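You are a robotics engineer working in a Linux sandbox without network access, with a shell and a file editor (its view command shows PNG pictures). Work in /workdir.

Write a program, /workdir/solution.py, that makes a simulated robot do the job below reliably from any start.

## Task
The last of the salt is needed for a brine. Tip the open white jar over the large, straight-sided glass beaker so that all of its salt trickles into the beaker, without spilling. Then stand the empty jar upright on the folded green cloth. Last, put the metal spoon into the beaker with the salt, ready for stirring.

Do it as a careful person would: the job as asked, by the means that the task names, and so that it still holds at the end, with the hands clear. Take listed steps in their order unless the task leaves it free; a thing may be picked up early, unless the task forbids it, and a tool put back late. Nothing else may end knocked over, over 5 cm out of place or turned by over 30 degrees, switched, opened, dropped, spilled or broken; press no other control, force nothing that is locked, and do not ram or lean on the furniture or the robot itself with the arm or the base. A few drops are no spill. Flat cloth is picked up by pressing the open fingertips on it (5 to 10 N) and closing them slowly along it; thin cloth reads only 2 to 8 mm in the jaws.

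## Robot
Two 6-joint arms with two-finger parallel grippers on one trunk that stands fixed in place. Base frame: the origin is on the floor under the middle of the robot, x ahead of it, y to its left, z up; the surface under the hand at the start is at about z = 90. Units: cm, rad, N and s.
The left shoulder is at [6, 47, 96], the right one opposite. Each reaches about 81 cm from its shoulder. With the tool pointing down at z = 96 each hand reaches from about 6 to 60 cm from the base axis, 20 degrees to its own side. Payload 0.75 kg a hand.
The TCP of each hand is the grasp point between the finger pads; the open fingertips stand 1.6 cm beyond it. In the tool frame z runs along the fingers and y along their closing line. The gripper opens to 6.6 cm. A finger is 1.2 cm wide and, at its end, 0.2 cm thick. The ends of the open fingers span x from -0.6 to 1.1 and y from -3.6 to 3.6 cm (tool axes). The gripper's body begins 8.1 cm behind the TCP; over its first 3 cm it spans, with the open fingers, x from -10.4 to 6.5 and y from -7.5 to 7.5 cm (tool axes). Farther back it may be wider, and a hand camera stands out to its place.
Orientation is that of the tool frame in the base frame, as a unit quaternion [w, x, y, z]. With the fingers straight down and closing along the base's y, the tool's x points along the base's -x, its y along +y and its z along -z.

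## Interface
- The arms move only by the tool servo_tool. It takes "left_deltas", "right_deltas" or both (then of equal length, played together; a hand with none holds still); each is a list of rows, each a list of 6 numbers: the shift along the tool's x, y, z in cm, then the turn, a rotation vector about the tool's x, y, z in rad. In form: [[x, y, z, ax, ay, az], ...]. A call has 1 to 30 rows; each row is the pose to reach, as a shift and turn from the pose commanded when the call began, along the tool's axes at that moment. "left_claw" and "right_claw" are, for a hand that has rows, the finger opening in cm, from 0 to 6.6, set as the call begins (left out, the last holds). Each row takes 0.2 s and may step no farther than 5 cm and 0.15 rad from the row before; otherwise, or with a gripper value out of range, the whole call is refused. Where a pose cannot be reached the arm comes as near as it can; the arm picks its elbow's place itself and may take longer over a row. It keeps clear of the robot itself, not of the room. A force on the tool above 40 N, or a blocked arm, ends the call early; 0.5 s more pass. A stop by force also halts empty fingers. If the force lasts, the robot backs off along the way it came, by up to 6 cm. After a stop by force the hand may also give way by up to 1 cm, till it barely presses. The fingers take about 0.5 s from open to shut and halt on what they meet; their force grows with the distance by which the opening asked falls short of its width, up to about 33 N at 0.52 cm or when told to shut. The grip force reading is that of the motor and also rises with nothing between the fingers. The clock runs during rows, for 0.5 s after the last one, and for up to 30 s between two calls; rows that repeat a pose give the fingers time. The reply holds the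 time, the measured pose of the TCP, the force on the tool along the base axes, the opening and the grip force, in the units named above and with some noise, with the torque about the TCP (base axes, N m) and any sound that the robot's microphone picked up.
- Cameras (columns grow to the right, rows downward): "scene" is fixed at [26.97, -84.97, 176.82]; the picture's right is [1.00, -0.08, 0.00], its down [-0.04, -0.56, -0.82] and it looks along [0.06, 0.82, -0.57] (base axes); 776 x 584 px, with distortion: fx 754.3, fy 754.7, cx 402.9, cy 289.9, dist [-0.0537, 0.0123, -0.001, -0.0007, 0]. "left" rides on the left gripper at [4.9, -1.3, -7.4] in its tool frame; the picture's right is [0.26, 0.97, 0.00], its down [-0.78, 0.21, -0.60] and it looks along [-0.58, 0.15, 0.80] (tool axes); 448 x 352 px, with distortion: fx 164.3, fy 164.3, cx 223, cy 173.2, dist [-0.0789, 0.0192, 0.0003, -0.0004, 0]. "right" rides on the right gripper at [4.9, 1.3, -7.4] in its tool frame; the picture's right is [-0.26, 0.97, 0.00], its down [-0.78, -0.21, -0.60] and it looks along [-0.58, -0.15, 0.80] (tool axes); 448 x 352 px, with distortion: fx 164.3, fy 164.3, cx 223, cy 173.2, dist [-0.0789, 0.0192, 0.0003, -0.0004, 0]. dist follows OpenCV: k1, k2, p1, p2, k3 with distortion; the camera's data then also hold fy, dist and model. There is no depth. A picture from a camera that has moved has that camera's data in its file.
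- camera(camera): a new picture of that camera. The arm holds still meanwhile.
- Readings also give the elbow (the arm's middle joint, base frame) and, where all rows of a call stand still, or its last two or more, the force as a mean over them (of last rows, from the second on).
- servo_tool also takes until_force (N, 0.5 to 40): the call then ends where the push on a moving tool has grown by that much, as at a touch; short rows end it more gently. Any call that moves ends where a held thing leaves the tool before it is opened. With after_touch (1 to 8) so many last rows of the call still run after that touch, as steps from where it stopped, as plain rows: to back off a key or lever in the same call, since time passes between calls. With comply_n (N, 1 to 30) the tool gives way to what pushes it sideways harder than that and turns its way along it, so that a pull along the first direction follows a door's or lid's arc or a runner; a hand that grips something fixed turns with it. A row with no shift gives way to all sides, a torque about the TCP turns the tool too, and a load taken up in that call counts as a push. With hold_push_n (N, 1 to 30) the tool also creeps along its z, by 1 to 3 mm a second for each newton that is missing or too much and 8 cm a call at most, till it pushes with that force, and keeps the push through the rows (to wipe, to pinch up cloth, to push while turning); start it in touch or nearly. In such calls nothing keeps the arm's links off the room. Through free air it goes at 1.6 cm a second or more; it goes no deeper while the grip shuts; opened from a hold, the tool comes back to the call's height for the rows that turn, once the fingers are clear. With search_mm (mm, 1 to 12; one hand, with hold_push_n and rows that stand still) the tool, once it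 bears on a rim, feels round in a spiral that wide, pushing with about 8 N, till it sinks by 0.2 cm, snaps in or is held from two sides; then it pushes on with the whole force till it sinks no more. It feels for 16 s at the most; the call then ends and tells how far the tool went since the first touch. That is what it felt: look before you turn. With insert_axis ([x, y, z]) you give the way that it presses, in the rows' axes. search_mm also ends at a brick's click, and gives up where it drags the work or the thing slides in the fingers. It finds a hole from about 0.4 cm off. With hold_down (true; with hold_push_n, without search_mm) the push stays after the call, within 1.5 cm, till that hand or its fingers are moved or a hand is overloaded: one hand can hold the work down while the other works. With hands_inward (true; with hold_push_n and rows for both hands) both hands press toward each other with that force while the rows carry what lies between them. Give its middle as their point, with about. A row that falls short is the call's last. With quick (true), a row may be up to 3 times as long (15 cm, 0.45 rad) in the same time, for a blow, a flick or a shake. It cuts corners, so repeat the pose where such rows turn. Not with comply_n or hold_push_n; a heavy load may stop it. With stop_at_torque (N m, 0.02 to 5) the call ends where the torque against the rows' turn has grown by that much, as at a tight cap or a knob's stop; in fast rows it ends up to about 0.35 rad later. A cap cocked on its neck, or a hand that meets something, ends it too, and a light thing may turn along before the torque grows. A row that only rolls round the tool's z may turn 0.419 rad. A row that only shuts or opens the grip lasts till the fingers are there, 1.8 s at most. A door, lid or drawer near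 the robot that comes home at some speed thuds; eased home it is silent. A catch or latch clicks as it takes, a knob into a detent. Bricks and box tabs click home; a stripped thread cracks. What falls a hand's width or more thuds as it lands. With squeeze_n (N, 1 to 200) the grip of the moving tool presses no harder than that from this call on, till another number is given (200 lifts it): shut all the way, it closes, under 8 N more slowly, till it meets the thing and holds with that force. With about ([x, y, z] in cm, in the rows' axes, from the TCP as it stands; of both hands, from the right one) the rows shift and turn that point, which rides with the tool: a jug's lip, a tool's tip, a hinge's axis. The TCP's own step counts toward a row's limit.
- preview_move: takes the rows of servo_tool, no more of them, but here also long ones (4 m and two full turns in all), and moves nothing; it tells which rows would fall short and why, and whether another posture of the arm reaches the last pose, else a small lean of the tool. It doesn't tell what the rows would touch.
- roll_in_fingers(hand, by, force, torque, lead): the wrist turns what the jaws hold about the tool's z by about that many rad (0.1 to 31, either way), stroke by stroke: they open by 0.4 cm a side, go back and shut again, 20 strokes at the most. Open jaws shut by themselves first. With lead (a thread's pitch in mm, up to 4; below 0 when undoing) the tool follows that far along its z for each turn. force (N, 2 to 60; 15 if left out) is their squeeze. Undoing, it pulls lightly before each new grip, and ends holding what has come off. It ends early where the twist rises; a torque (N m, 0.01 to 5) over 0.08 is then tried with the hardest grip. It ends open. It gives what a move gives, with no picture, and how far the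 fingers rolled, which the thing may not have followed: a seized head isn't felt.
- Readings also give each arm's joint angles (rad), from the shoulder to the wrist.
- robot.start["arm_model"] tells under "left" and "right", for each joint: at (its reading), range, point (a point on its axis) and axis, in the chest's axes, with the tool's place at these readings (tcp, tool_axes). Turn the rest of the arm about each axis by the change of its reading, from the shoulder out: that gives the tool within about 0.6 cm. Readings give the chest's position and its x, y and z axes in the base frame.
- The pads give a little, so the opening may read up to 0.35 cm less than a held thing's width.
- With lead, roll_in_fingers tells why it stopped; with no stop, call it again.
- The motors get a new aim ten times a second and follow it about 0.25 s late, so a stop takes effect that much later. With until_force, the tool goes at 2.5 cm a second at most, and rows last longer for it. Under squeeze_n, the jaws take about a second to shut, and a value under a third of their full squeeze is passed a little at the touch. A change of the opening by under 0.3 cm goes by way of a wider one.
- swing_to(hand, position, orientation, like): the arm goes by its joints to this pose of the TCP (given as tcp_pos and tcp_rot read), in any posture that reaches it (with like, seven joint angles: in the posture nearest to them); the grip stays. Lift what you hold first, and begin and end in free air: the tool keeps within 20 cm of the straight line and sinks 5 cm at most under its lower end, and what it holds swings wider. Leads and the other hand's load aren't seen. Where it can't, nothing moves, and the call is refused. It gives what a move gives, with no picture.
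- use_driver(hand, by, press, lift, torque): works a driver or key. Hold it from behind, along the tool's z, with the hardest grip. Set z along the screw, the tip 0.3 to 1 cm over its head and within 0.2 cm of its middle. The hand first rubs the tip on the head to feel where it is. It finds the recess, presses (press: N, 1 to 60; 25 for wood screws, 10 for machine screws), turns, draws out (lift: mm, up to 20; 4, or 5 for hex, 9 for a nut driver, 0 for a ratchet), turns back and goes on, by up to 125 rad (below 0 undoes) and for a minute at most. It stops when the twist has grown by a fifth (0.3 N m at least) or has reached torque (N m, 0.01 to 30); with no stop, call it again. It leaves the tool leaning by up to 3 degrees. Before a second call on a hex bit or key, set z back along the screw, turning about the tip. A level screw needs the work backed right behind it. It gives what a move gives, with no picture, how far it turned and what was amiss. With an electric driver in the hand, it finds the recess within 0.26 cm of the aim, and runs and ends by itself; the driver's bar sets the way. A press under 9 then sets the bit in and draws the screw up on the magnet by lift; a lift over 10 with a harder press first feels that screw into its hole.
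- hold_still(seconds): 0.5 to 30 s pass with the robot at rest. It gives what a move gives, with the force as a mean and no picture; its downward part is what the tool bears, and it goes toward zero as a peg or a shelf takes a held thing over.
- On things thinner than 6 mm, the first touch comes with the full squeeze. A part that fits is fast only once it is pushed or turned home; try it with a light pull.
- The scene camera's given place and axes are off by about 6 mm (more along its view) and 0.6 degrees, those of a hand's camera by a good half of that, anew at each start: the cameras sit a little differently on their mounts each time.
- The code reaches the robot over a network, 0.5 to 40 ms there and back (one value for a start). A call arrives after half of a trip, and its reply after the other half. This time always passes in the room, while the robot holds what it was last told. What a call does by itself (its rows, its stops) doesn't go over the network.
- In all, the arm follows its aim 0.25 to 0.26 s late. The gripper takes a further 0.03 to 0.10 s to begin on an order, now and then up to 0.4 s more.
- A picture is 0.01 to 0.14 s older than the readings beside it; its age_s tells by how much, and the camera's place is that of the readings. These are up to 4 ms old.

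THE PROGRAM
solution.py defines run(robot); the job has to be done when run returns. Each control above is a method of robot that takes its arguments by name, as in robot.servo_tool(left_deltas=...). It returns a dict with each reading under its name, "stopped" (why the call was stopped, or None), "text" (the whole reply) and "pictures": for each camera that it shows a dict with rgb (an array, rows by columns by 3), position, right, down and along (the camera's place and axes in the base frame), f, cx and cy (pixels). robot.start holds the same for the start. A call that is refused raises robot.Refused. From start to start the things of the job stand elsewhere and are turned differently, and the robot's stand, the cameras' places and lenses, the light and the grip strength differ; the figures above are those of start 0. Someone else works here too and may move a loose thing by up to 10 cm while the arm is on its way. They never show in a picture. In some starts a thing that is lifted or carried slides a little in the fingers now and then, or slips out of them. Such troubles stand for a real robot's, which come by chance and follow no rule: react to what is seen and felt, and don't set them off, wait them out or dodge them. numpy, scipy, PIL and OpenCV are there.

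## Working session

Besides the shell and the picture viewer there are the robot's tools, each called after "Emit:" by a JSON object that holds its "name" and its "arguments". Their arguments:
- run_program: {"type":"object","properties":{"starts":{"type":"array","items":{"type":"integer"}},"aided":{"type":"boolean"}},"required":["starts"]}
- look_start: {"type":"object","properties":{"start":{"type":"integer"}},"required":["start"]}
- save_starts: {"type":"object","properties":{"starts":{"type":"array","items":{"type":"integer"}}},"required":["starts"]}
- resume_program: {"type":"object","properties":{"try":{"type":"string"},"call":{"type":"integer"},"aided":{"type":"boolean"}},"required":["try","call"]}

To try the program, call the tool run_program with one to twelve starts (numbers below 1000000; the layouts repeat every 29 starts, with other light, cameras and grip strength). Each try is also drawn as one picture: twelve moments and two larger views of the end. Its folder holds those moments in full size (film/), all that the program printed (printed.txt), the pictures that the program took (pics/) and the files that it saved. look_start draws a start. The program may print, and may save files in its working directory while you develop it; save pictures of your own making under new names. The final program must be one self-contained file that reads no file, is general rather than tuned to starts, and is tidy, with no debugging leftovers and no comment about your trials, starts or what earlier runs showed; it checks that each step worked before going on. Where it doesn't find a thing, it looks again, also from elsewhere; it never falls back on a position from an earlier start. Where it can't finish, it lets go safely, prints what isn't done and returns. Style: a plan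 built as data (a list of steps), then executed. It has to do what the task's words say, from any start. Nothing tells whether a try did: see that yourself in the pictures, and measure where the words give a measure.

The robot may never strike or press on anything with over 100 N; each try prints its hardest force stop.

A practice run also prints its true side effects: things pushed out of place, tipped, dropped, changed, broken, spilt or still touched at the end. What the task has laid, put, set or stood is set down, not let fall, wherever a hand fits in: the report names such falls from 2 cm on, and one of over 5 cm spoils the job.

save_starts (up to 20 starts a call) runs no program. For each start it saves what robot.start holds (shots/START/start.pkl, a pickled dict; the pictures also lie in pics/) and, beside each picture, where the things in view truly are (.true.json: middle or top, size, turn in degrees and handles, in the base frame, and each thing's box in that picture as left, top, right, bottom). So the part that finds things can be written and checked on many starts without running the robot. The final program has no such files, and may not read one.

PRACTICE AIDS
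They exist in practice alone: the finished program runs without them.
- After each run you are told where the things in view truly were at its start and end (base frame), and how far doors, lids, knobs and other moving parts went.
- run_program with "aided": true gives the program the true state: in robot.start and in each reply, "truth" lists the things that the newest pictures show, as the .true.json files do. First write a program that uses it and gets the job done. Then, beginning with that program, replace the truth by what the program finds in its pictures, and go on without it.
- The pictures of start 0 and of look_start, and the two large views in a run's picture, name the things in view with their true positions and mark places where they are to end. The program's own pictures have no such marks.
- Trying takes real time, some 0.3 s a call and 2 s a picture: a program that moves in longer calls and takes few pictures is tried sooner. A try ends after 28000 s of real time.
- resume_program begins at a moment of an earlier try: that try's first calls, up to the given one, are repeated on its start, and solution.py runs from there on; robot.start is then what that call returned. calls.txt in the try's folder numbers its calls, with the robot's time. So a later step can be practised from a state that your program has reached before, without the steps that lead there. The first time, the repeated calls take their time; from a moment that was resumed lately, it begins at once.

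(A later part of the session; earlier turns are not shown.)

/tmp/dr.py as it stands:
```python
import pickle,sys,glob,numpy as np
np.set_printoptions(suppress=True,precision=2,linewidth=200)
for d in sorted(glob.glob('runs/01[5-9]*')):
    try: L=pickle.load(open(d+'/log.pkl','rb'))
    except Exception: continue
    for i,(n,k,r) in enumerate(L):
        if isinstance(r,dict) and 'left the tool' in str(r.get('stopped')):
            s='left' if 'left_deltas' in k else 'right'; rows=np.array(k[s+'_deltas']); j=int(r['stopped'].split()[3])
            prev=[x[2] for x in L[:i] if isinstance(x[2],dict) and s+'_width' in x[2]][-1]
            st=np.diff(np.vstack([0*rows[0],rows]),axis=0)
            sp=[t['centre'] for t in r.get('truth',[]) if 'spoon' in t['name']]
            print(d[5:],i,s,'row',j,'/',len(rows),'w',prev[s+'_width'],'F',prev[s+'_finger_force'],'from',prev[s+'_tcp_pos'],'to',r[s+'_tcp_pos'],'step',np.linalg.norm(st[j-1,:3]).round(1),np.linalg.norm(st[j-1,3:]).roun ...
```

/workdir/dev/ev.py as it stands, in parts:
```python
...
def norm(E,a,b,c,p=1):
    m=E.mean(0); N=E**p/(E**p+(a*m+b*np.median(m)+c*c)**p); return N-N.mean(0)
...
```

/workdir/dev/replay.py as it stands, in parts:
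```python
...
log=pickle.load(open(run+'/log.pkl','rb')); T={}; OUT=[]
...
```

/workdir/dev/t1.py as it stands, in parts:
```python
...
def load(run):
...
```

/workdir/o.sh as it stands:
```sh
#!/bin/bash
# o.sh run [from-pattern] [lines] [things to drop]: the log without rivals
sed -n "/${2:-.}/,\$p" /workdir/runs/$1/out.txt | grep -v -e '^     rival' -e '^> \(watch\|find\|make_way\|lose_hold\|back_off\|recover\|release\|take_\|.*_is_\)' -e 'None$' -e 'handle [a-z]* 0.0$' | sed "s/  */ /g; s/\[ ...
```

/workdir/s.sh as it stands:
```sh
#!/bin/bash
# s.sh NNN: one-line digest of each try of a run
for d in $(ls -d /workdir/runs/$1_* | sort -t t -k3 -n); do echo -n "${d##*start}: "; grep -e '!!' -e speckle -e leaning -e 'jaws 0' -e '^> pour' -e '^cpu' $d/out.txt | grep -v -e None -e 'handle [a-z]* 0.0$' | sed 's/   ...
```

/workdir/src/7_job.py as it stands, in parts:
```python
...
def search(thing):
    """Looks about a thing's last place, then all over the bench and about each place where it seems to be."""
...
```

Emit:
{"name": "run_program", "arguments": {"starts": [57,1,22,28,39,13,14,15,23,24,25,26], "aided": true}}

```text
start 57: the program ran to its end; ended at 209 s after 137 calls; force stops 0; side effects: none; picture: runs/020_start57/film.png
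truly, at the start (base frame, cm): salt jar middle [35.9, 5.1, 94.1], turned 105.0 degrees; large beaker middle [46.1, -7.8, 95.6], turned -162.0 degrees; folded cleaning cloth middle [45.0, 25.4, 91.0], turned -127.0 degrees; sample spoon middle [30.6, -9.2, 90.7], turned 62.0 degrees; analytical balance door middle [38.2, -35.2, 111.8], turned to 0.0 degrees (shut 0.0, open 100.0); analytical balance tare key middle [29.0, -40.0, 95.6], slid to -0.0 (shut 0.0, open 0.2); plastic beaker middle [39.0, -73.0, 95.6], turned 100.0 degrees; analytical balance middle [43.8, -35.0, 109.2], turned 0.0 degrees; analytical balance weighing pan middle [47.0, -35.0, 97.0], slid to -0.0 (shut 0.0, open 0.1); standards drawer middle [41.5, 38.3, 74.7], slid to 0.0 (shut 0.0, open 38.0)
truly, at the end (base frame, cm): salt jar middle [45.2, 25.6, 96.2], turned 157.0 degrees; large beaker middle [46.1, -7.8, 95.6], turned -162.0 degrees; folded cleaning cloth middle [45.0, 25.4, 91.0], turned -127.0 degrees; sample spoon middle [47.8, -7.1, 97.5], turned -169.0 degrees; analytical balance door middle [38.2, -35.2, 111.8], turned to 0.0 degrees (shut 0.0, open 100.0); lid middle [53.0, 3.5, 90.7], turned 0.0 degrees; analytical balance middle [43.8, -35.0, 109.2], turned 0.0 degrees; analytical balance tare key middle [29.0, -40.0, 95.6], slid to -0.0 (shut 0.0, open 0.2); analytical balance weighing pan middle [47.0, -35.0, 97.0], slid to -0.0 (shut 0.0, open 0.1); archive drawer middle [41.5, -21.5, 74.7], slid to 0.0 (shut 0.0, open 38.0)
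truly, parts that move: analytical balance door turns from 0 (shut) to 100 (open) degrees: 0 at the start, 0 to 0 on the way, 0 at the end; analytical balance tare key slides from 0 (shut) to 2 (open) mm: -0 at the start, -0 to -0 on the way, -0 at the end; analytical balance weighing pan slides from 0 (shut) to 1 (open) mm: -0 at the start, -0 to -0 on the way, -0 at the end; standards drawer slides from 0 (shut) to 380 (open) mm: 0 at the start, 0 to 0 on the way, 0 at the end; archive drawer slides from 0 (shut) to 380 (open) mm: 0 at the start, 0 to 0 on the way, 0 at the end
Done: the salt and the spoon are in the beaker, and the jar stands on the cloth.

start 1: the program ran to its end; ended at 268 s after 170 calls; force stops 0; side effects: none; picture: runs/020_start1/film.png
truly, at the start (base frame, cm): salt jar middle [36.0, 23.4, 94.1], turned -103.0 degrees; large beaker middle [56.6, 4.4, 95.6], turned -6.0 degrees; folded cleaning cloth middle [53.1, 43.3, 91.0], turned 22.0 degrees; sample spoon middle [46.6, -11.9, 90.7], turned 119.0 degrees; analytical balance door middle [43.2, -40.2, 111.8], turned to 0.0 degrees (shut 0.0, open 100.0); analytical balance tare key middle [34.0, -45.0, 95.6], slid to -0.0 (shut 0.0, open 0.2); analytical balance middle [48.8, -40.0, 109.2], turned 0.0 degrees; analytical balance weighing pan middle [52.0, -40.0, 97.0], slid to -0.0 (shut 0.0, open 0.1); plastic beaker middle [44.0, -78.0, 95.6], turned 100.0 degrees; lid middle [58.0, 23.0, 90.7], turned 0.0 degrees
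truly, at the end (base frame, cm): salt jar middle [52.6, 43.5, 96.2], turned -33.0 degrees; large beaker middle [56.6, 4.4, 95.6], turned -6.0 degrees; folded cleaning cloth middle [53.1, 43.3, 91.0], turned 22.0 degrees; sample spoon middle [56.8, 2.6, 96.9], turned 135.0 degrees; analytical balance door middle [43.2, -40.2, 111.8], turned to 0.0 degrees (shut 0.0, open 100.0); analytical balance middle [48.8, -40.0, 109.2], turned 0.0 degrees; lid middle [58.0, 23.0, 90.7], turned 0.0 degrees; analytical balance weighing pan middle [52.0, -40.0, 97.0], slid to -0.0 (shut 0.0, open 0.1); analytical balance tare key middle [34.0, -45.0, 95.6], slid to -0.0 (shut 0.0, open 0.2)
truly, parts that move: analytical balance door turns from 0 (shut) to 100 (open) degrees: 0 at the start, 0 to 0 on the way, 0 at the end; analytical balance tare key slides from 0 (shut) to 2 (open) mm: -0 at the start, -0 to -0 on the way, -0 at the end; analytical balance weighing pan slides from 0 (shut) to 1 (open) mm: -0 at the start, -0 to -0 on the way, -0 at the end; standards drawer slides from 0 (shut) to 380 (open) mm: 0 at the start, 0 to 0 on the way, 0 at the end; archive drawer slides from 0 (shut) to 380 (open) mm: 0 at the start, 0 to 0 on the way, 0 at the end
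Done: the salt and the spoon are in the beaker, and the jar stands on the cloth.

start 22: the program ran to its end; ended at 271 s after 183 calls; force stops 0; side effects: none; picture: runs/020_start22/film.png
truly, at the start (base frame, cm): salt jar middle [36.3, 8.1, 94.1], turned 46.0 degrees; large beaker middle [49.3, -6.7, 95.6], turned -5.0 degrees; folded cleaning cloth middle [54.8, 42.9, 91.0], turned -62.0 degrees; sample spoon middle [37.6, -9.6, 90.7], turned -56.0 degrees; analytical balance door middle [43.2, -40.2, 111.8], turned to 0.0 degrees (shut 0.0, open 100.0); analytical balance tare key middle [34.0, -45.0, 95.6], slid to -0.0 (shut 0.0, open 0.2); analytical balance middle [48.8, -40.0, 109.2], turned 0.0 degrees; analytical balance weighing pan middle [52.0, -40.0, 97.0], slid to -0.0 (shut 0.0, open 0.1); plastic beaker middle [44.0, -78.0, 95.6], turned 100.0 degrees
truly, at the end (base frame, cm): salt jar middle [54.5, 42.9, 96.2], turned 93.0 degrees; large beaker middle [49.3, -6.7, 95.6], turned -5.0 degrees; folded cleaning cloth middle [54.8, 42.9, 91.0], turned -61.0 degrees; sample spoon middle [51.4, -6.3, 97.1], turned -166.0 degrees; analytical balance door middle [43.2, -40.2, 111.8], turned to 0.0 degrees (shut 0.0, open 100.0); analytical balance middle [48.8, -40.0, 109.2], turned 0.0 degrees; analytical balance weighing pan middle [52.0, -40.0, 97.0], slid to -0.0 (shut 0.0, open 0.1); analytical balance tare key middle [34.0, -45.0, 95.6], slid to -0.0 (shut 0.0, open 0.2); lid middle [61.6, 10.0, 90.7], turned 0.0 degrees
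truly, parts that move: analytical balance door turns from 0 (shut) to 100 (open) degrees: 0 at the start, 0 to 0 on the way, 0 at the end; analytical balance tare key slides from 0 (shut) to 2 (open) mm: -0 at the start, -0 to -0 on the way, -0 at the end; analytical balance weighing pan slides from 0 (shut) to 1 (open) mm: -0 at the start, -0 to -0 on the way, -0 at the end; standards drawer slides from 0 (shut) to 380 (open) mm: 0 at the start, 0 to 0 on the way, 0 at the end; archive drawer slides from 0 (shut) to 380 (open) mm: 0 at the start, 0 to 0 on the way, 0 at the end
To put the spoon into the beaker: the spoon or the beaker is no longer where it was.
To put the spoon into the beaker: the left arm did not get there: stopped in row 11 (left hand): the held thing left the tool; the commanded pose is now the measured one.
Done: the salt and the spoon are in the beaker, and the jar stands on the cloth.

start 28: the program ran to its end; ended at 383 s after 250 calls; force stops 0; side effects: none; picture: runs/020_start28/film.png
truly, at the start (base frame, cm): salt jar middle [35.9, 5.1, 94.1], turned 105.0 degrees; large beaker middle [46.1, -7.8, 95.6], turned -162.0 degrees; folded cleaning cloth middle [45.0, 25.4, 91.0], turned -127.0 degrees; sample spoon middle [30.6, -9.2, 90.7], turned 62.0 degrees; analytical balance door middle [38.2, -35.2, 111.8], turned to 0.0 degrees (shut 0.0, open 100.0); analytical balance tare key middle [29.0, -40.0, 95.6], slid to -0.0 (shut 0.0, open 0.2); plastic beaker middle [39.0, -73.0, 95.6], turned 100.0 degrees; analytical balance middle [43.8, -35.0, 109.2], turned 0.0 degrees; analytical balance weighing pan middle [47.0, -35.0, 97.0], slid to -0.0 (shut 0.0, open 0.1)
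truly, at the end (base frame, cm): salt jar middle [45.3, 25.4, 96.2], turned 158.0 degrees; large beaker middle [46.1, -7.8, 95.6], turned -162.0 degrees; folded cleaning cloth middle [45.0, 25.4, 91.0], turned -127.0 degrees; sample spoon middle [47.4, -6.8, 97.5], turned -126.0 degrees; analytical balance door middle [38.2, -35.2, 111.8], turned to 0.0 degrees (shut 0.0, open 100.0); analytical balance middle [43.8, -35.0, 109.2], turned 0.0 degrees; lid middle [53.0, 3.5, 90.7], turned 0.0 degrees; analytical balance tare key middle [29.0, -40.0, 95.6], slid to -0.0 (shut 0.0, open 0.2); analytical balance weighing pan middle [47.0, -35.0, 97.0], slid to -0.0 (shut 0.0, open 0.1)
truly, parts that move: analytical balance door turns from 0 (shut) to 100 (open) degrees: 0 at the start, 0 to 0 on the way, 0 at the end; analytical balance tare key slides from 0 (shut) to 2 (open) mm: -0 at the start, -0 to -0 on the way, -0 at the end; analytical balance weighing pan slides from 0 (shut) to 1 (open) mm: -0 at the start, -0 to -0 on the way, -0 at the end; archive drawer slides from 0 (shut) to 380 (open) mm: 0 at the start, 0 to 0 on the way, 0 at the end; standards drawer slides from 0 (shut) to 380 (open) mm: 0 at the start, 0 to 0 on the way, 0 at the end
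To pour the salt into the beaker: the left arm did not get there: stopped in row 8 (left hand): the held thing left the tool; the commanded pose is now the measured one.
To put the spoon into the beaker: the spoon or the beaker is no longer where it was.
To put the spoon into the beaker: the spoon's bowl has not gone into the beaker.
To put the spoon into the beaker: the right arm did not get there: stopped in row 9 (right hand): the held thing left the tool; the commanded pose is now the measured one.
Done: the salt and the spoon are in the beaker, and the jar stands on the cloth.

start 39: the program ran to its end; ended at 400 s after 284 calls; force stops 0; side effects: none; picture: runs/020_start39/film.png
truly, at the start (base frame, cm): salt jar middle [39.2, 9.7, 94.1], turned -30.0 degrees; large beaker middle [56.6, 1.0, 95.6], turned -60.0 degrees; folded cleaning cloth middle [52.8, 38.8, 91.0], turned -66.0 degrees; sample spoon middle [36.6, -5.1, 90.7], turned -110.0 degrees; analytical balance door middle [38.2, -35.2, 111.8], turned to 0.0 degrees (shut 0.0, open 100.0); analytical balance tare key middle [29.0, -40.0, 95.6], slid to -0.0 (shut 0.0, open 0.2); plastic beaker middle [39.0, -73.0, 95.6], turned 100.0 degrees; analytical balance middle [43.8, -35.0, 109.2], turned 0.0 degrees; analytical balance weighing pan middle [47.0, -35.0, 97.0], slid to -0.0 (shut 0.0, open 0.1); standards drawer middle [41.5, 38.3, 74.7], slid to 0.0 (shut 0.0, open 38.0)
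truly, at the end (base frame, cm): salt jar middle [53.2, 38.7, 96.2], turned 7.0 degrees; large beaker middle [56.6, 1.0, 95.6], turned -60.0 degrees; folded cleaning cloth middle [52.8, 38.8, 91.0], turned -66.0 degrees; sample spoon middle [57.0, -0.6, 97.0], turned 128.0 degrees; lid middle [58.4, 15.0, 90.7], turned 0.0 degrees; analytical balance door middle [38.2, -35.2, 111.8], turned to 0.0 degrees (shut 0.0, open 100.0); analytical balance middle [43.8, -35.0, 109.2], turned 0.0 degrees; analytical balance weighing pan middle [47.0, -35.0, 97.0], slid to -0.0 (shut 0.0, open 0.1); analytical balance tare key middle [29.0, -40.0, 95.6], slid to -0.0 (shut 0.0, open 0.2); archive drawer middle [41.5, -21.5, 74.7], slid to 0.0 (shut 0.0, open 38.0); standards drawer middle [41.5, 38.3, 74.7], slid to 0.0 (shut 0.0, open 38.0)
truly, parts that move: analytical balance door turns from 0 (shut) to 100 (open) degrees: 0 at the start, 0 to 0 on the way, 0 at the end; analytical balance tare key slides from 0 (shut) to 2 (open) mm: -0 at the start, -0 to -0 on the way, -0 at the end; analytical balance weighing pan slides from 0 (shut) to 1 (open) mm: -0 at the start, -0 to -0 on the way, -0 at the end; standards drawer slides from 0 (shut) to 380 (open) mm: 0 at the start, 0 to 0 on the way, 0 at the end; archive drawer slides from 0 (shut) to 380 (open) mm: 0 at the start, 0 to 0 on the way, 0 at the end
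To put the spoon into the beaker: the spoon or the beaker is no longer where it was.
To put the spoon into the beaker: the spoon's bowl has not gone into the beaker.
To put the spoon into the beaker: the left arm did not get there: stopped in row 11 (left hand): the held thing left the tool; the commanded pose is now the measured one.
To put the spoon into the beaker: the spoon's bowl has not gone into the beaker.
To put the spoon into the beaker: the spoon's bowl has not gone into the beaker.
To put the spoon into the beaker: the spoon's bowl has not gone into the beaker.
To put the spoon into the beaker: the spoon's bowl has not gone into the beaker.
Done: the salt and the spoon are in the beaker, and the jar stands on the cloth.

start 13: the program ran to its end; ended at 329 s after 209 calls; force stops 0; side effects: none; picture: runs/020_start13/film.png
truly, at the start (base frame, cm): salt jar middle [33.7, 5.2, 94.1], turned -72.0 degrees; large beaker middle [33.8, -6.5, 95.6], turned -90.0 degrees; folded cleaning cloth middle [42.5, 29.9, 91.0], turned -92.0 degrees; sample spoon middle [47.4, -14.4, 90.7], turned 115.0 degrees; analytical balance door middle [38.2, -40.2, 111.8], turned to 0.0 degrees (shut 0.0, open 100.0); analytical balance tare key middle [29.0, -45.0, 95.6], slid to -0.0 (shut 0.0, open 0.2); analytical balance middle [43.8, -40.0, 109.2], turned 0.0 degrees; analytical balance weighing pan middle [47.0, -40.0, 97.0], slid to -0.0 (shut 0.0, open 0.1); plastic beaker middle [39.0, -78.0, 95.6], turned 100.0 degrees; standards drawer middle [41.5, 33.3, 74.7], slid to 0.0 (shut 0.0, open 38.0)
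truly, at the end (base frame, cm): salt jar middle [42.8, 30.8, 96.2], turned -1.0 degrees; large beaker middle [33.8, -6.5, 95.6], turned -90.0 degrees; folded cleaning cloth middle [42.5, 29.9, 91.0], turned -92.0 degrees; sample spoon middle [33.7, -5.8, 96.4], turned -130.0 degrees; analytical balance door middle [38.2, -40.2, 111.8], turned to 0.0 degrees (shut 0.0, open 100.0); analytical balance tare key middle [29.0, -45.0, 95.6], slid to -0.0 (shut 0.0, open 0.2); analytical balance middle [43.8, -40.0, 109.2], turned 0.0 degrees; analytical balance weighing pan middle [47.0, -40.0, 97.0], slid to -0.0 (shut 0.0, open 0.1); lid middle [53.0, 4.3, 90.7], turned 0.0 degrees
truly, parts that move: analytical balance door turns from 0 (shut) to 100 (open) degrees: 0 at the start, 0 to 0 on the way, 0 at the end; analytical balance tare key slides from 0 (shut) to 2 (open) mm: -0 at the start, -0 to -0 on the way, -0 at the end; analytical balance weighing pan slides from 0 (shut) to 1 (open) mm: -0 at the start, -0 to -0 on the way, -0 at the end; standards drawer slides from 0 (shut) to 380 (open) mm: 0 at the start, 0 to 0 on the way, 0 at the end; archive drawer slides from 0 (shut) to 380 (open) mm: 0 at the start, 0 to 0 on the way, 0 at the end
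Done: the salt and the spoon are in the beaker, and the jar stands on the cloth.

start 14: the program ran to its end; ended at 306 s after 202 calls; force stops 0; side effects: none; picture: runs/020_start14/film.png
truly, at the start (base frame, cm): salt jar middle [32.7, 17.7, 94.1], turned -146.0 degrees; large beaker middle [59.1, -3.6, 95.6], turned -157.0 degrees; folded cleaning cloth middle [43.9, 41.6, 91.0], turned 158.0 degrees; sample spoon middle [32.8, -1.7, 90.7], turned -165.0 degrees; analytical balance door middle [38.2, -35.2, 111.8], turned to 0.0 degrees (shut 0.0, open 100.0); analytical balance tare key middle [29.0, -40.0, 95.6], slid to -0.0 (shut 0.0, open 0.2); plastic beaker middle [39.0, -73.0, 95.6], turned 100.0 degrees; analytical balance middle [43.8, -35.0, 109.2], turned 0.0 degrees
truly, at the end (base frame, cm): salt jar middle [43.5, 41.2, 96.2], turned -71.0 degrees; large beaker middle [59.1, -3.6, 95.6], turned -157.0 degrees; folded cleaning cloth middle [43.9, 41.6, 91.0], turned 158.0 degrees; sample spoon middle [60.9, -2.8, 97.0], turned -164.0 degrees; lid middle [57.3, 15.0, 90.7], turned 0.0 degrees; analytical balance middle [43.8, -35.0, 109.2], turned 0.0 degrees; analytical balance door middle [38.2, -35.2, 111.8], turned to 0.0 degrees (shut 0.0, open 100.0); analytical balance weighing pan middle [47.0, -35.0, 97.0], slid to -0.0 (shut 0.0, open 0.1)
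truly, parts that move: analytical balance door turns from 0 (shut) to 100 (open) degrees: 0 at the start, 0 to 0 on the way, 0 at the end; analytical balance tare key slides from 0 (shut) to 2 (open) mm: -0 at the start, -0 to -0 on the way, -0 at the end; analytical balance weighing pan slides from 0 (shut) to 1 (open) mm: -0 at the start, -0 to -0 on the way, -0 at the end; archive drawer slides from 0 (shut) to 380 (open) mm: 0 at the start, 0 to 0 on the way, 0 at the end; standards drawer slides from 0 (shut) to 380 (open) mm: 0 at the start, 0 to 0 on the way, 0 at the end
To pour the salt into the beaker: the left arm did not get there: stopped in row 13 (left hand): the held thing left the tool; the commanded pose is now the measured one.
To put the spoon into the beaker: the spoon or the beaker is no longer where it was.
Done: the salt and the spoon are in the beaker, and the jar stands on the cloth.

start 15: the program ran to its end; ended at 343 s after 236 calls; force stops 0; side effects: none; picture: runs/020_start15/film.png
truly, at the start (base frame, cm): salt jar middle [31.5, 9.9, 94.1], turned 44.0 degrees; large beaker middle [55.7, 5.8, 95.6], turned 106.0 degrees; folded cleaning cloth middle [52.2, 43.0, 91.0], turned 100.0 degrees; sample spoon middle [38.7, -11.9, 90.7], turned -68.0 degrees; analytical balance door middle [38.2, -40.2, 111.8], turned to 0.0 degrees (shut 0.0, open 100.0); analytical balance tare key middle [29.0, -45.0, 95.6], slid to -0.0 (shut 0.0, open 0.2); analytical balance middle [43.8, -40.0, 109.2], turned 0.0 degrees; analytical balance weighing pan middle [47.0, -40.0, 97.0], slid to -0.0 (shut 0.0, open 0.1); plastic beaker middle [39.0, -78.0, 95.6], turned 100.0 degrees; standards drawer middle [41.5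, 33.3, 74.7], slid to 0.0 (shut 0.0, open 38.0); lid middle [53.0, 17.1, 90.7], turned 0.0 degrees
truly, at the end (base frame, cm): salt jar middle [52.2, 43.0, 96.2], turned 152.0 degrees; large beaker middle [55.7, 5.8, 95.6], turned 106.0 degrees; folded cleaning cloth middle [52.2, 43.0, 91.0], turned 101.0 degrees; sample spoon middle [57.0, 4.7, 96.9], turned 166.0 degrees; lid middle [53.0, 17.1, 90.7], turned 0.0 degrees; analytical balance door middle [38.2, -40.2, 111.8], turned to 0.0 degrees (shut 0.0, open 100.0); analytical balance middle [43.8, -40.0, 109.2], turned 0.0 degrees; analytical balance weighing pan middle [47.0, -40.0, 97.0], slid to -0.0 (shut 0.0, open 0.1)
truly, parts that move: analytical balance door turns from 0 (shut) to 100 (open) degrees: 0 at the start, 0 to 0 on the way, 0 at the end; analytical balance tare key slides from 0 (shut) to 2 (open) mm: -0 at the start, -0 to -0 on the way, -0 at the end; analytical balance weighing pan slides from 0 (shut) to 1 (open) mm: -0 at the start, -0 to -0 on the way, -0 at the end; standards drawer slides from 0 (shut) to 380 (open) mm: 0 at the start, 0 to 0 on the way, 0 at the end; archive drawer slides from 0 (shut) to 380 (open) mm: 0 at the start, 0 to 0 on the way, 0 at the end
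To pour the salt into the beaker: the left arm did not get there: stopped in row 8 (left hand): the held thing left the tool; the commanded pose is now the measured one.
To put the spoon into the beaker: the spoon is no longer between the fingers.
Done: the salt and the spoon are in the beaker, and the jar stands on the cloth.

start 23: the program ran to its end; ended at 333 s after 215 calls; force stops 0; side effects: none; picture: runs/020_start23/film.png
truly, at the start (base frame, cm): salt jar middle [41.3, 7.1, 94.1], turned 20.0 degrees; large beaker middle [50.9, -10.8, 95.6], turned 154.0 degrees; folded cleaning cloth middle [39.5, 37.7, 91.0], turned -14.0 degrees; sample spoon middle [34.9, -11.5, 90.7], turned 97.0 degrees; analytical balance door middle [38.2, -35.2, 111.8], turned to 0.0 degrees (shut 0.0, open 100.0); analytical balance tare key middle [29.0, -40.0, 95.6], slid to -0.0 (shut 0.0, open 0.2); plastic beaker middle [39.0, -73.0, 95.6], turned 100.0 degrees; analytical balance middle [43.8, -35.0, 109.2], turned 0.0 degrees; analytical balance weighing pan middle [47.0, -35.0, 97.0], slid to -0.0 (shut 0.0, open 0.1); standards drawer middle [41.5, 38.3, 74.7], slid to 0.0 (shut 0.0, open 38.0)
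truly, at the end (base frame, cm): salt jar middle [39.5, 37.1, 96.2], turned 102.0 degrees; large beaker middle [50.9, -10.8, 95.6], turned 154.0 degrees; folded cleaning cloth middle [39.5, 37.7, 91.0], turned -14.0 degrees; sample spoon middle [52.4, -10.5, 96.9], turned -165.0 degrees; lid middle [53.0, 7.9, 90.7], turned 0.0 degrees; analytical balance door middle [38.2, -35.2, 111.8], turned to 0.0 degrees (shut 0.0, open 100.0); analytical balance middle [43.8, -35.0, 109.2], turned 0.0 degrees; analytical balance weighing pan middle [47.0, -35.0, 97.0], slid to -0.0 (shut 0.0, open 0.1); analytical balance tare key middle [29.0, -40.0, 95.6], slid to -0.0 (shut 0.0, open 0.2); archive drawer middle [41.5, -21.5, 74.7], slid to 0.0 (shut 0.0, open 38.0)
truly, parts that move: analytical balance door turns from 0 (shut) to 100 (open) degrees: 0 at the start, 0 to 0 on the way, 0 at the end; analytical balance tare key slides from 0 (shut) to 2 (open) mm: -0 at the start, -0 to -0 on the way, -0 at the end; analytical balance weighing pan slides from 0 (shut) to 1 (open) mm: -0 at the start, -0 to -0 on the way, -0 at the end; standards drawer slides from 0 (shut) to 380 (open) mm: 0 at the start, 0 to 0 on the way, 0 at the end; archive drawer slides from 0 (shut) to 380 (open) mm: 0 at the start, 0 to 0 on the way, 0 at the end
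To put the spoon into the beaker: the right arm did not get there: stopped in row 9 (right hand): the held thing left the tool; the commanded pose is now the measured one.
Done: the salt and the spoon are in the beaker, and the jar stands on the cloth.

start 24: the program ran to its end; ended at 187 s after 122 calls; force stops 0; side effects: none; picture: runs/020_start24/film.png
truly, at the start (base frame, cm): salt jar middle [38.0, 21.1, 94.1], turned -117.0 degrees; large beaker middle [54.6, 1.8, 95.6], turned -16.0 degrees; folded cleaning cloth middle [46.7, 41.9, 91.0], turned 114.0 degrees; sample spoon middle [35.3, -9.9, 90.7], turned 83.0 degrees; analytical balance door middle [43.2, -40.2, 111.8], turned to 0.0 degrees (shut 0.0, open 100.0); analytical balance tare key middle [34.0, -45.0, 95.6], slid to -0.0 (shut 0.0, open 0.2); analytical balance middle [48.8, -40.0, 109.2], turned 0.0 degrees; analytical balance weighing pan middle [52.0, -40.0, 97.0], slid to -0.0 (shut 0.0, open 0.1); plastic beaker middle [44.0, -78.0, 95.6], turned 100.0 degrees
truly, at the end (base frame, cm): salt jar middle [46.4, 41.6, 96.2], turned -25.0 degrees; large beaker middle [54.6, 1.8, 95.6], turned -16.0 degrees; folded cleaning cloth middle [46.7, 41.9, 91.0], turned 114.0 degrees; sample spoon middle [55.7, 2.5, 96.7], turned -152.0 degrees; lid middle [58.0, 19.1, 90.7], turned 0.0 degrees; analytical balance door middle [43.2, -40.2, 111.8], turned to 0.0 degrees (shut 0.0, open 100.0); analytical balance middle [48.8, -40.0, 109.2], turned 0.0 degrees; analytical balance weighing pan middle [52.0, -40.0, 97.0], slid to -0.0 (shut 0.0, open 0.1)
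truly, parts that move: analytical balance door turns from 0 (shut) to 100 (open) degrees: 0 at the start, 0 to 0 on the way, 0 at the end; analytical balance tare key slides from 0 (shut) to 2 (open) mm: -0 at the start, -0 to -0 on the way, -0 at the end; analytical balance weighing pan slides from 0 (shut) to 1 (open) mm: -0 at the start, -0 to -0 on the way, -0 at the end; standards drawer slides from 0 (shut) to 380 (open) mm: 0 at the start, 0 to 0 on the way, 0 at the end; archive drawer slides from 0 (shut) to 380 (open) mm: 0 at the start, 0 to 0 on the way, 0 at the end
Done: the salt and the spoon are in the beaker, and the jar stands on the cloth.

start 25: the program ran to its end; ended at 250 s after 160 calls; force stops 0; side effects: none; picture: runs/020_start25/film.png
truly, at the start (base frame, cm): salt jar middle [41.5, 4.1, 94.1], turned -105.0 degrees; large beaker middle [50.1, -10.4, 95.6], turned 46.0 degrees; folded cleaning cloth middle [43.7, 23.8, 91.0], turned -96.0 degrees; sample spoon middle [35.0, -18.2, 90.7], turned 0.0 degrees; analytical balance door middle [38.2, -35.2, 111.8], turned to 0.0 degrees (shut 0.0, open 100.0); analytical balance tare key middle [29.0, -40.0, 95.6], slid to -0.0 (shut 0.0, open 0.2); plastic beaker middle [39.0, -73.0, 95.6], turned 100.0 degrees; analytical balance middle [43.8, -35.0, 109.2], turned 0.0 degrees; analytical balance weighing pan middle [47.0, -35.0, 97.0], slid to -0.0 (shut 0.0, open 0.1); standards drawer middle [41.5, 38.3, 74.7], slid to 0.0 (shut 0.0, open 38.0)
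truly, at the end (base frame, cm): salt jar middle [43.9, 23.6, 96.2], turned -62.0 degrees; large beaker middle [50.1, -10.4, 95.6], turned 46.0 degrees; folded cleaning cloth middle [43.7, 23.8, 91.0], turned -96.0 degrees; sample spoon middle [51.0, -11.1, 96.6], turned -167.0 degrees; analytical balance door middle [38.2, -35.2, 111.8], turned to 0.0 degrees (shut 0.0, open 100.0); lid middle [53.0, 5.8, 90.7], turned 0.0 degrees; analytical balance middle [43.8, -35.0, 109.2], turned 0.0 degrees; analytical balance tare key middle [29.0, -40.0, 95.6], slid to -0.0 (shut 0.0, open 0.2); analytical balance weighing pan middle [47.0, -35.0, 97.0], slid to -0.0 (shut 0.0, open 0.1)
truly, parts that move: analytical balance door turns from 0 (shut) to 100 (open) degrees: 0 at the start, 0 to 0 on the way, 0 at the end; analytical balance tare key slides from 0 (shut) to 2 (open) mm: -0 at the start, -0 to -0 on the way, -0 at the end; analytical balance weighing pan slides from 0 (shut) to 1 (open) mm: -0 at the start, -0 to -0 on the way, -0 at the end; standards drawer slides from 0 (shut) to 380 (open) mm: 0 at the start, 0 to 0 on the way, 0 at the end; archive drawer slides from 0 (shut) to 380 (open) mm: 0 at the start, 0 to 0 on the way, 0 at the end
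To put the spoon into the beaker: the spoon or the beaker is no longer where it was.
Done: the salt and the spoon are in the beaker, and the jar stands on the cloth.

start 26: the program ran to its end; ended at 191 s after 118 calls; force stops 0; side effects: none; picture: runs/020_start26/film.png
truly, at the start (base frame, cm): salt jar middle [36.6, 25.9, 94.1], turned 87.0 degrees; large beaker middle [48.9, 1.0, 95.6], turned 46.0 degrees; folded cleaning cloth middle [30.9, 44.8, 91.0], turned 87.0 degrees; sample spoon middle [35.8, 5.3, 90.7], turned -101.0 degrees; analytical balance door middle [38.2, -25.2, 111.8], turned to 0.0 degrees (shut 0.0, open 100.0); analytical balance tare key middle [29.0, -30.0, 95.6], slid to -0.0 (shut 0.0, open 0.2); plastic beaker middle [39.0, -63.0, 95.6], turned 100.0 degrees; analytical balance middle [43.8, -25.0, 109.2], turned 0.0 degrees; analytical balance weighing pan middle [47.0, -25.0, 97.0], slid to -0.0 (shut 0.0, open 0.1); standards drawer middle [41.5, 48.3, 74.7], slid to 0.0 (shut 0.0, open 38.0); lid middle [53.0, 18.1, 90.7], turned 0.0 degrees
truly, at the end (base frame, cm): salt jar middle [30.4, 44.1, 96.2], turned -142.0 degrees; large beaker middle [48.9, 1.0, 95.6], turned 46.0 degrees; folded cleaning cloth middle [30.9, 44.8, 91.0], turned 87.0 degrees; sample spoon middle [49.2, -1.1, 97.0], turned 118.0 degrees; analytical balance door middle [38.2, -25.2, 111.8], turned to 0.0 degrees (shut 0.0, open 100.0); analytical balance middle [43.8, -25.0, 109.2], turned 0.0 degrees; analytical balance tare key middle [29.0, -30.0, 95.6], slid to -0.0 (shut 0.0, open 0.2); analytical balance weighing pan middle [47.0, -25.0, 97.0], slid to -0.0 (shut 0.0, open 0.1); lid middle [53.0, 18.1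, 90.7], turned 0.0 degrees; archive drawer middle [41.5, -11.5, 74.7], slid to 0.0 (shut 0.0, open 38.0)
truly, parts that move: analytical balance door turns from 0 (shut) to 100 (open) degrees: 0 at the start, 0 to 0 on the way, 0 at the end; analytical balance tare key slides from 0 (shut) to 2 (open) mm: -0 at the start, -0 to -0 on the way, -0 at the end; analytical balance weighing pan slides from 0 (shut) to 1 (open) mm: -0 at the start, -0 to -0 on the way, -0 at the end; standards drawer slides from 0 (shut) to 380 (open) mm: 0 at the start, 0 to 0 on the way, 0 at the end; archive drawer slides from 0 (shut) to 380 (open) mm: 0 at the start, 0 to 0 on the way, 0 at the end
Done: the salt and the spoon are in the beaker, and the jar stands on the cloth.
```

```bash
cd /workdir && ./s.sh 020 | sed 's/!right arm has no clear way there/nw/g'; sed -i 's/01\[5-9\]/020/' /tmp/dr.py; python3 /tmp/dr.py; ./o.sh 020_start39 pick_up_spoon 200 J | grep -v -e '^ [lr] [0-9]' -e '^>' | cut -c1-160 | sed 's/| B[^|]*//' | tail -42;  ./o.sh 020_start28 'grip right' 200 J | grep -v -e '^ [lr] [0-9]' -e '^>' | cut -c1-160 | sed 's/| B[^|]*//' | head -8
```

```text
1: w6.07 P sps7.56 spl0.99 w0.55 w0.65 hh0.66 cpu42 
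13: w5.98 P sps8.82 nw nw spl0.74 w0.58 w0.71 hh0.58 cpu72 
14: w6.03 P !left arm did not get there: stopped in row 13 (le w5.99 P spr10.46 spl0.94 !spoon or the beaker is no longer where it was w0.49 w0.69 hh0.72 cpu56 
15: w6.12 !left arm did not get there: stopped in row 8 (lef w6.13 P spr6.44 w5.9 nw nw nw spl1.06 !spoon is no longer between the fingers !left hand has no room to draw back w0.68 hh0.62 cpu64 
22: w6.03 P sps6.55 nw nw nw spl0.83 !spoon or the beaker is no longer where it was w0.66 !left arm did not get there: stopped in row 11 (le w0.67 hh0.47 hh0.5 cpu51 
23: w6.05 P spr6.73 spl0.89 w0.57 !right arm did not get there: stopped in row 9 (ri w0.34 w0.68 hh0.71 cpu63 
24: w5.97 P sps6.52 spl0.95 w0.67 hh0.74 cpu33 
25: w6.1 P sps8.11 spl0.81 !spoon or the beaker is no longer where it was w0.59 hh0.69 cpu46 
26: w6.02 P sps12.59 spl0.76 w0.64 hh0.61 cpu28 
28: w5.93 !left arm did not get there: stopped in row 8 (lef w5.94 P spr4.52 spl0.85 !spoon or the beaker is no longer where it was w0.63 !spoon's bowl has not gone into the beaker w0.67 !right arm did not get there: stopped in row 9 (ri w0.62 hh0.63 cpu74 
39: w5.99 P spr3.08 spl1.08 !spoon or the beaker is no longer where it was w0.67 !spoon's bowl has not gone into the beaker w0.68 !left arm did not get there: stopped in row 11 (le w0.69 !spoon's bowl has not gone into the beaker !spoon's bowl has not gone into the beaker !spoon's bowl has not gone into the beaker !spoon's bowl has not gone into the beaker hh0.55 cpu81 
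57: w6.02 P sps6.8 spl0.71 w0.72 hh0.77 cpu38 
020_start14 33 left row 13 / 22 w 6.03 F 31.3 from [32.46, 18.32, 101.65] to [45.74, 6.38, 107.98] step 2.2 0.06 turned [-0.3   0.19 -0.34] [[32.8, -1.7, 90.7]]
020_start15 29 left row 8 / 8 w 6.12 F 31.4 from [30.31, 10.49, 97.2] to [30.46, 10.56, 100.62] step 0.9 0.02 turned [-0.01  0.    0.  ] [[38.7, -11.9, 90.7]]
020_start22 128 left row 11 / 18 w 0.66 F 32.7 from [37.53, -0.7, 96.23] to [40.09, -1.22, 102.96] step 1.0 0.11 turned [-0.31 -0.1   1.06] [[35.3, 1.5, 90.7]]
020_start23 120 right row 9 / 9 w 0.57 F 32.1 from [34.89, -12.24, 92.1] to [34.81, -12.3, 96.13] step 1.1 0.02 turned [ 0.02 -0.02 -0.01] [[34.7, -12.1, 90.7]]
020_start28 27 left row 8 / 8 w 5.93 F 32.5 from [35.18, 5.88, 98.54] to [35.08, 5.87, 102.07] step 1.1 0.02 turned [ 0.01 -0.   -0.  ] [[30.6, -9.2, 90.7]]
020_start28 200 right row 9 / 20 w 0.67 F 33.1 from [33.19, -1.73, 95.85] to [31.32, -5.56, 109.38] step 1.7 0.03 turned [0.02 0.02 0.03] [[34.1, -4.8, 90.7]]
020_start39 184 left row 11 / 17 w 0.68 F 21.4 from [46.45, 13.77, 96.19] to [49.98, 10.74, 103.73] step 1.2 0.11 turned [ 0.33 -0.2   1.03] [[48.8, 12.7, 90.7]]
 jaws 2.8 2.77 0.0
 jaws 6.6 6.56 0.1
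 look #161 slr 2.4s | S30 [0.1 0.4 0.] l0.70 r0.49 
 jaws 2.8 2.76 0.0
 look #167 slr 1.0s | S30 [0.1 0.1 0.] s0.43 l0.65 r0.48 
 look #176 sl 0.5s | S30 [0.1 0.1 0.] s0.42 l0.67 
 jaws 1.6 1.67 1.5
 jaws 0 0.68 20.7
 look #183 slr 0.9s | S [0.2 0.4 -0.] held [-2.75 0.01 0.39] [0.86 -0. 0.5] w0.68 
!! the left arm did not get there: stopped in row 11 (left hand): the held thing left the tool; the commanded pose is now the measured one
 jaws 2.8 2.79 0.0
 jaws 6.6 6.6 0.0
 look #192 slr 2.3s | S32 [0. 0.8 0.] l0.45 r0.56 
 jaws 2.8 2.79 0.1
 look #198 slr 1.1s | S32 [0. 0.4 0.] s0.47 l0.65 r0.52 
 look #207 sl 1.5s | S32 [0. 0.4 0.] s0.52 l0.48 
 jaws 1.6 1.58 0.0
 jaws 0 0.69 20.8
 look #214 slr 1.1s | S [0.6 0.9 -0.2] held [-2.26 0. 0.13] [1. -0. 0.04] w0.69 
 look #219 slr 1.1s | S [0.3 0.4 0.2] held [-3.01 0. 0.22] [1. -0. -0.08] w0.69 
 look #224 slr 1.1s | S [2.2 -3. 1.6] held [-3.01 0. 0.22] [0.16 -0. 0.99] w0.69 
!! the spoon's bowl has not gone into the beaker
 look #228 slr 1.0s | S [0.3 0.4 0.1] held [-3.01 0. 0.22] [1. -0. -0.06] w0.69 
 look #232 slr 1.1s | S [0.4 0.4 -0.] held [-3.21 0. 0.22] [1. -0. -0.05] w0.69 
 look #237 slr 1.0s | S [2.2 -3.3 1.7] held [-3.19 -0. 0.42] [0.12 -0. 0.99] w0.69 
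!! the spoon's bowl has not gone into the beaker
 look #241 slr 1.0s | S [0.4 0.3 -0.1] held [-3.19 -0. 0.42] [1. -0. -0.05] w0.69 
 look #245 slr 1.0s | S [0.5 0.3 -0.] held [-3.19 -0. 0.42] [1. -0. -0.05] w0.69 
 look #250 slr 1.0s | S [2.3 -3.3 1.7] held [-3.19 -0. 0.42] [0.12 -0. 0.99] w0.69 
!! the spoon's bowl has not gone into the beaker
 look #254 slr 1.0s | S [0.4 0.3 -0.1] held [-3.19 -0. 0.42] [1. -0. -0.05] w0.69 
 look #258 slr 1.0s | S [0.4 0.2 -0.2] held [-3.19 -0. 0.42] [1. -0. -0.04] w0.69 
 look #263 slr 1.1s | S [2.2 -3.3 1.6] held [-3.2 0. 0.02] [0.05 -0. 1.] w0.69 
!! the spoon's bowl has not gone into the beaker
 look #267 slr 1.1s | S [0.3 0.3 -0.1] held [-3.2 0. 0.22] [1. -0. -0.04] w0.69 
 look #271 slr 1.1s | S [0.3 0.4 0.1] held [-3. 0. 0.21] [1. -0. -0.06] w0.69 
 look #276 slr 1.1s | S [0.4 0.1 1.1] held [-2.05 0. 0.21] [1. -0. -0.05] w0.68 
 jaws 2.8 2.76 0.1
 jaws 6.6 6.55 0.0
 look #284 slr 1.0s | S [0.7 0.6 -6.3] 
 leaning_handle h 0.55
cpu 81.973098592
 jaws 0 0.63 33.0
 look #143 slr 0.9s | S [-0.5 -0. 0.] held [-2.69 0. 0.13] [-0.88 0. 0.48] w0.63 
 look #148 slr 0.9s | S [-0.6 -0. -0.2] held [-2.69 0. 0.13] [-0.88 0. 0.48] w0.63 
 look #153 slr 0.9s | S [-3. -0.7 -0.4] held [-3.71 0.01 3.38] [-0.69 0. -0.73] w0.63 
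!! the spoon's bowl has not gone into the beaker
 look #157 slr 1.0s | S [-2.9 -0.8 -0.5] held [-3.71 0.01 3.38] [-0.69 0. -0.73] w0.63 
 look #163 slr 1.0s | S [0.1 0.5 2.3] held [-3.71 0.01 3.38] [-0.69 0. -0.73] w0.63 
 jaws 2.8 2.84 0.0
```

```bash
cd /workdir && cat > /tmp/sw.py <<'E'
import re,glob,numpy as np
n=0
for f in sorted(glob.glob('runs/0[12]*/out.txt')):
    last=None
    for l in open(f):
        if l.startswith('> grip'): last=None
        m=re.search(r'look #(\d+).*\| S \[([^]]*)\] +held \[([^]]*)\] \[([^]]*)\] w([\d.]+)',l)
        if m:
            e,g,d=(np.array(m[i].split(),float) for i in(2,3,4)); n+=1
            if last is not None and (np.arccos(min(1,d@last[0]/np.linalg.norm(d)/np.linalg.norm(last[0])))>.3) or (last is None or np.linalg.norm(e-last[1])>1) and np.linalg.norm(e)>1.9: print(f[5:-8],m[1],'err',e,'grip',g,'dir',d,'from',last and last[0],'w',m[5])
            last=d,e
print(n)
E
python3 /tmp/sw.py | sed 's/  */ /g'
```

```text
013_start16 171 err [ 0.1 1.4 -1.4] grip [-6.41 0. 0.03] dir [ 0.72 -0. 0.7 ] from None w 0.75
014_start42 124 err [2.9 0.3 0.2] grip [-4.09 0.08 0.58] dir [ 0.98 0. -0.21] from [1. 0. 0.04] w 0.55
014_start43 166 err [-0. -0.2 0.7] grip [-1.16 -0.1 -0.67] dir [ 1. -0. 0.09] from [ 0.88 -0. 0.47] w 0.6
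014_start43 203 err [-3.1 -0.3 -0.9] grip [-4.79 -0.1 0.27] dir [0.91 0.11 0.4 ] from [0.87 0. 0.49] w 0.13
016_start31 70 err [-1.4 -0.3 0.6] grip [-2.19 0.55 0.67] dir [-0.98 -0.21 0.04] from [-0.97 0. 0.26] w 0.18
017_start31 131 err [-5.5 4.9 -0.4] grip [-2.34 0.01 0.51] dir [-0.97 0. 0.26] from None w 0.49
017_start31 135 err [ 0.7 -0.4 -8. ] grip [-2.64 -0.03 -1.72] dir [0.13 0. 0.99] from [-0.97 0. 0.26] w 0.49
017_start31 144 err [ 6. -3.9 -1.2] grip [-2.9 0. 0.28] dir [-0.79 0. 0.61] from [0.16 0. 0.99] w 0.49
017_start41 226 err [ 0.4 -2.1 0. ] grip [2.39 0.02 0.13] dir [-0.4 -0.01 -0.91] from [-0.64 -0.01 -0.77] w 0.46
017_start43 182 err [ 0.3 0. -1.4] grip [-2.76 0. 0.47] dir [ 0.95 -0. 0.32] from [ 0.99 -0. -0.15] w 0.65
017_start50 150 err [-1.9 0. 2. ] grip [-3.25 0.01 1.29] dir [-0.63 0. -0.77] from [-0.85 0. 0.53] w 0.63
017_start50 159 err [ 1.1 0.1 -0.7] grip [-3.2 0.01 1.48] dir [-0.91 0. 0.41] from [-0.63 0. -0.77] w 0.63
018_start31 79 err [0.5 0.4 2.3] grip [-2.05 -1.79 1.39] dir [-0.19 -0.22 -0.96] from [-0.98 -0. 0.2 ] w 0.22
018_start31 219 err [-0.8 -2.2 4.6] grip [-3.05 0.06 0.54] dir [-0.69 -0.17 -0.7 ] from [-0.86 0. 0.51] w 0.2
019_start17 128 err [-0.9 -1.7 -0.2] grip [ 0.22 -0.04 0.86] dir [-0.96 -0.03 0.29] from None w 0.57
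019_start17 133 err [-2.2 0.6 -0. ] grip [ 0.57 -0.04 0.92] dir [-0.89 -0.03 0.45] from [-0.96 -0.03 0.29] w 0.57
020_start28 153 err [-3. -0.7 -0.4] grip [-3.71 0.01 3.38] dir [-0.69 0. -0.73] from [-0.88 0. 0.48] w 0.63
020_start28 163 err [0.1 0.5 2.3] grip [-3.71 0.01 3.38] dir [-0.69 0. -0.73] from [-0.69 0. -0.73] w 0.63
020_start39 140 err [ 1.8 -2.6 4.5] grip [-2.56 0.04 2.72] dir [-0.05 -0.01 1. ] from [ 0.97 -0.01 0.24] w 0.67
020_start39 150 err [ 0.3 1.9 -0.4] grip [-1.47 -0.54 0.5 ] dir [0.96 0.2 0.21] from [-0.05 -0.01 1. ] w 0.15
020_start39 224 err [ 2.2 -3. 1.6] grip [-3.01 0. 0.22] dir [ 0.16 -0. 0.99] from [ 1. -0. -0.08] w 0.69
020_start39 228 err [0.3 0.4 0.1] grip [-3.01 0. 0.22] dir [ 1. -0. -0.06] from [ 0.16 -0. 0.99] w 0.69
020_start39 237 err [ 2.2 -3.3 1.7] grip [-3.19 -0. 0.42] dir [ 0.12 -0. 0.99] from [ 1. -0. -0.05] w 0.69
020_start39 241 err [ 0.4 0.3 -0.1] grip [-3.19 -0. 0.42] dir [ 1. -0. -0.05] from [ 0.12 -0. 0.99] w 0.69
020_start39 250 err [ 2.3 -3.3 1.7] grip [-3.19 -0. 0.42] dir [ 0.12 -0. 0.99] from [ 1. -0. -0.05] w 0.69
020_start39 254 err [ 0.4 0.3 -0.1] grip [-3.19 -0. 0.42] dir [ 1. -0. -0.05] from [ 0.12 -0. 0.99] w 0.69
020_start39 263 err [ 2.2 -3.3 1.6] grip [-3.2 0. 0.02] dir [ 0.05 -0. 1. ] from [ 1. -0. -0.04] w 0.69
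020_start39 267 err [ 0.3 0.3 -0.1] grip [-3.2 0. 0.22] dir [ 1. -0. -0.04] from [ 0.05 -0. 1. ] w 0.69
324
```

```bash
cd /workdir && cat dev/sh.py; python3 - <<'E'
import pickle,numpy as np,cv2
ims=[]
for d,ks in (('017_start31',[129,130,131]),('020_start39',[222,223,224]),('020_start39',[138,139,140]),('020_start28',[151,152,153])):
    L=pickle.load(open(f'runs/{d}/log.pkl','rb')); row=[]
    for k in ks:
        (c,p),=L[k][2]['pictures'].items(); im=p['rgb']
        row.append(cv2.resize(im[120:420,250:632] if c=='scene' else im,(448,352)))
    ims.append(np.hstack(row))
cv2.imwrite('pics/v.png',np.vstack(ims)[...,::-1])
E
export OMP_NUM_THREADS=1; (for s in 57 1 22 28 39 13; do python3 dev/replay.py runs/020_start$s; done) > /tmp/r1 & (for s in 14 15 23 24 25 26; do python3 dev/replay.py runs/020_start$s; done; for s in 17 12 43; do python3 dev/replay.py runs/019_start$s; done) > /tmp/r2; wait; cat /tmp/r1 /tmp/r2 | tr '\n' ';'; ls runs/*/looks.pkl | wc -l
```

```text
import sys,pickle; sys.path.insert(0,'dev'); from viz import *
log=pickle.load(open(sys.argv[1]+'/log.pkl','rb')); S=float(sys.argv[2]); ims=[]
for k in eval(sys.argv[4]):
    n,a,r=log[k]
    if n!='camera': continue
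    p=r['pictures'][a['camera']]; im=p['rgb']
    if a['camera']=='scene':
        prev=[x[2] for x in log[:k] if isinstance(x[2],dict) and 'left_tcp_pos' in x[2]][-1]; side=sys.argv[5] if len(sys.argv)>5 else 'left'
        u=proj(p,np.array(prev[side+'_tcp_pos'])-[0,0,4]); l,t=int(np.clip(u[0]-112,0,776-224)),int(np.clip(u[1]-88,0,584-176)); im=cv2.resize(im[t:t+176,l:l+224],None,fx=2,fy=2,interpolation=cv2.INTER_CUBIC)
    im=cv2.resize(im,None,fx=S,fy=S,interpolation=cv2.INTER_CUBIC); cv2.putText(im,f'{k} {a["camera"]}',(4,im.shape[0]-6),0,.5,(255,255,0)); ims.append(im)
tile(ims,int(sys.argv[3]),'pics/v.png')
runs/020_start57 25 137 138;runs/020_start1 28 170 171;runs/020_start22 33 183 184;runs/020_start28 42 250 251;runs/020_start39 51 284 285;runs/020_start13 37 209 210;runs/020_start14 35 202 203;runs/020_start15 45 236 237;runs/020_start23 36 215 216;runs/020_start24 23 122 123;runs/020_start25 30 160 161;runs/020_start26 21 118 119;runs/019_start17 39 237 238;runs/019_start12 46 269 270;runs/019_start43 32 199 200;53
```

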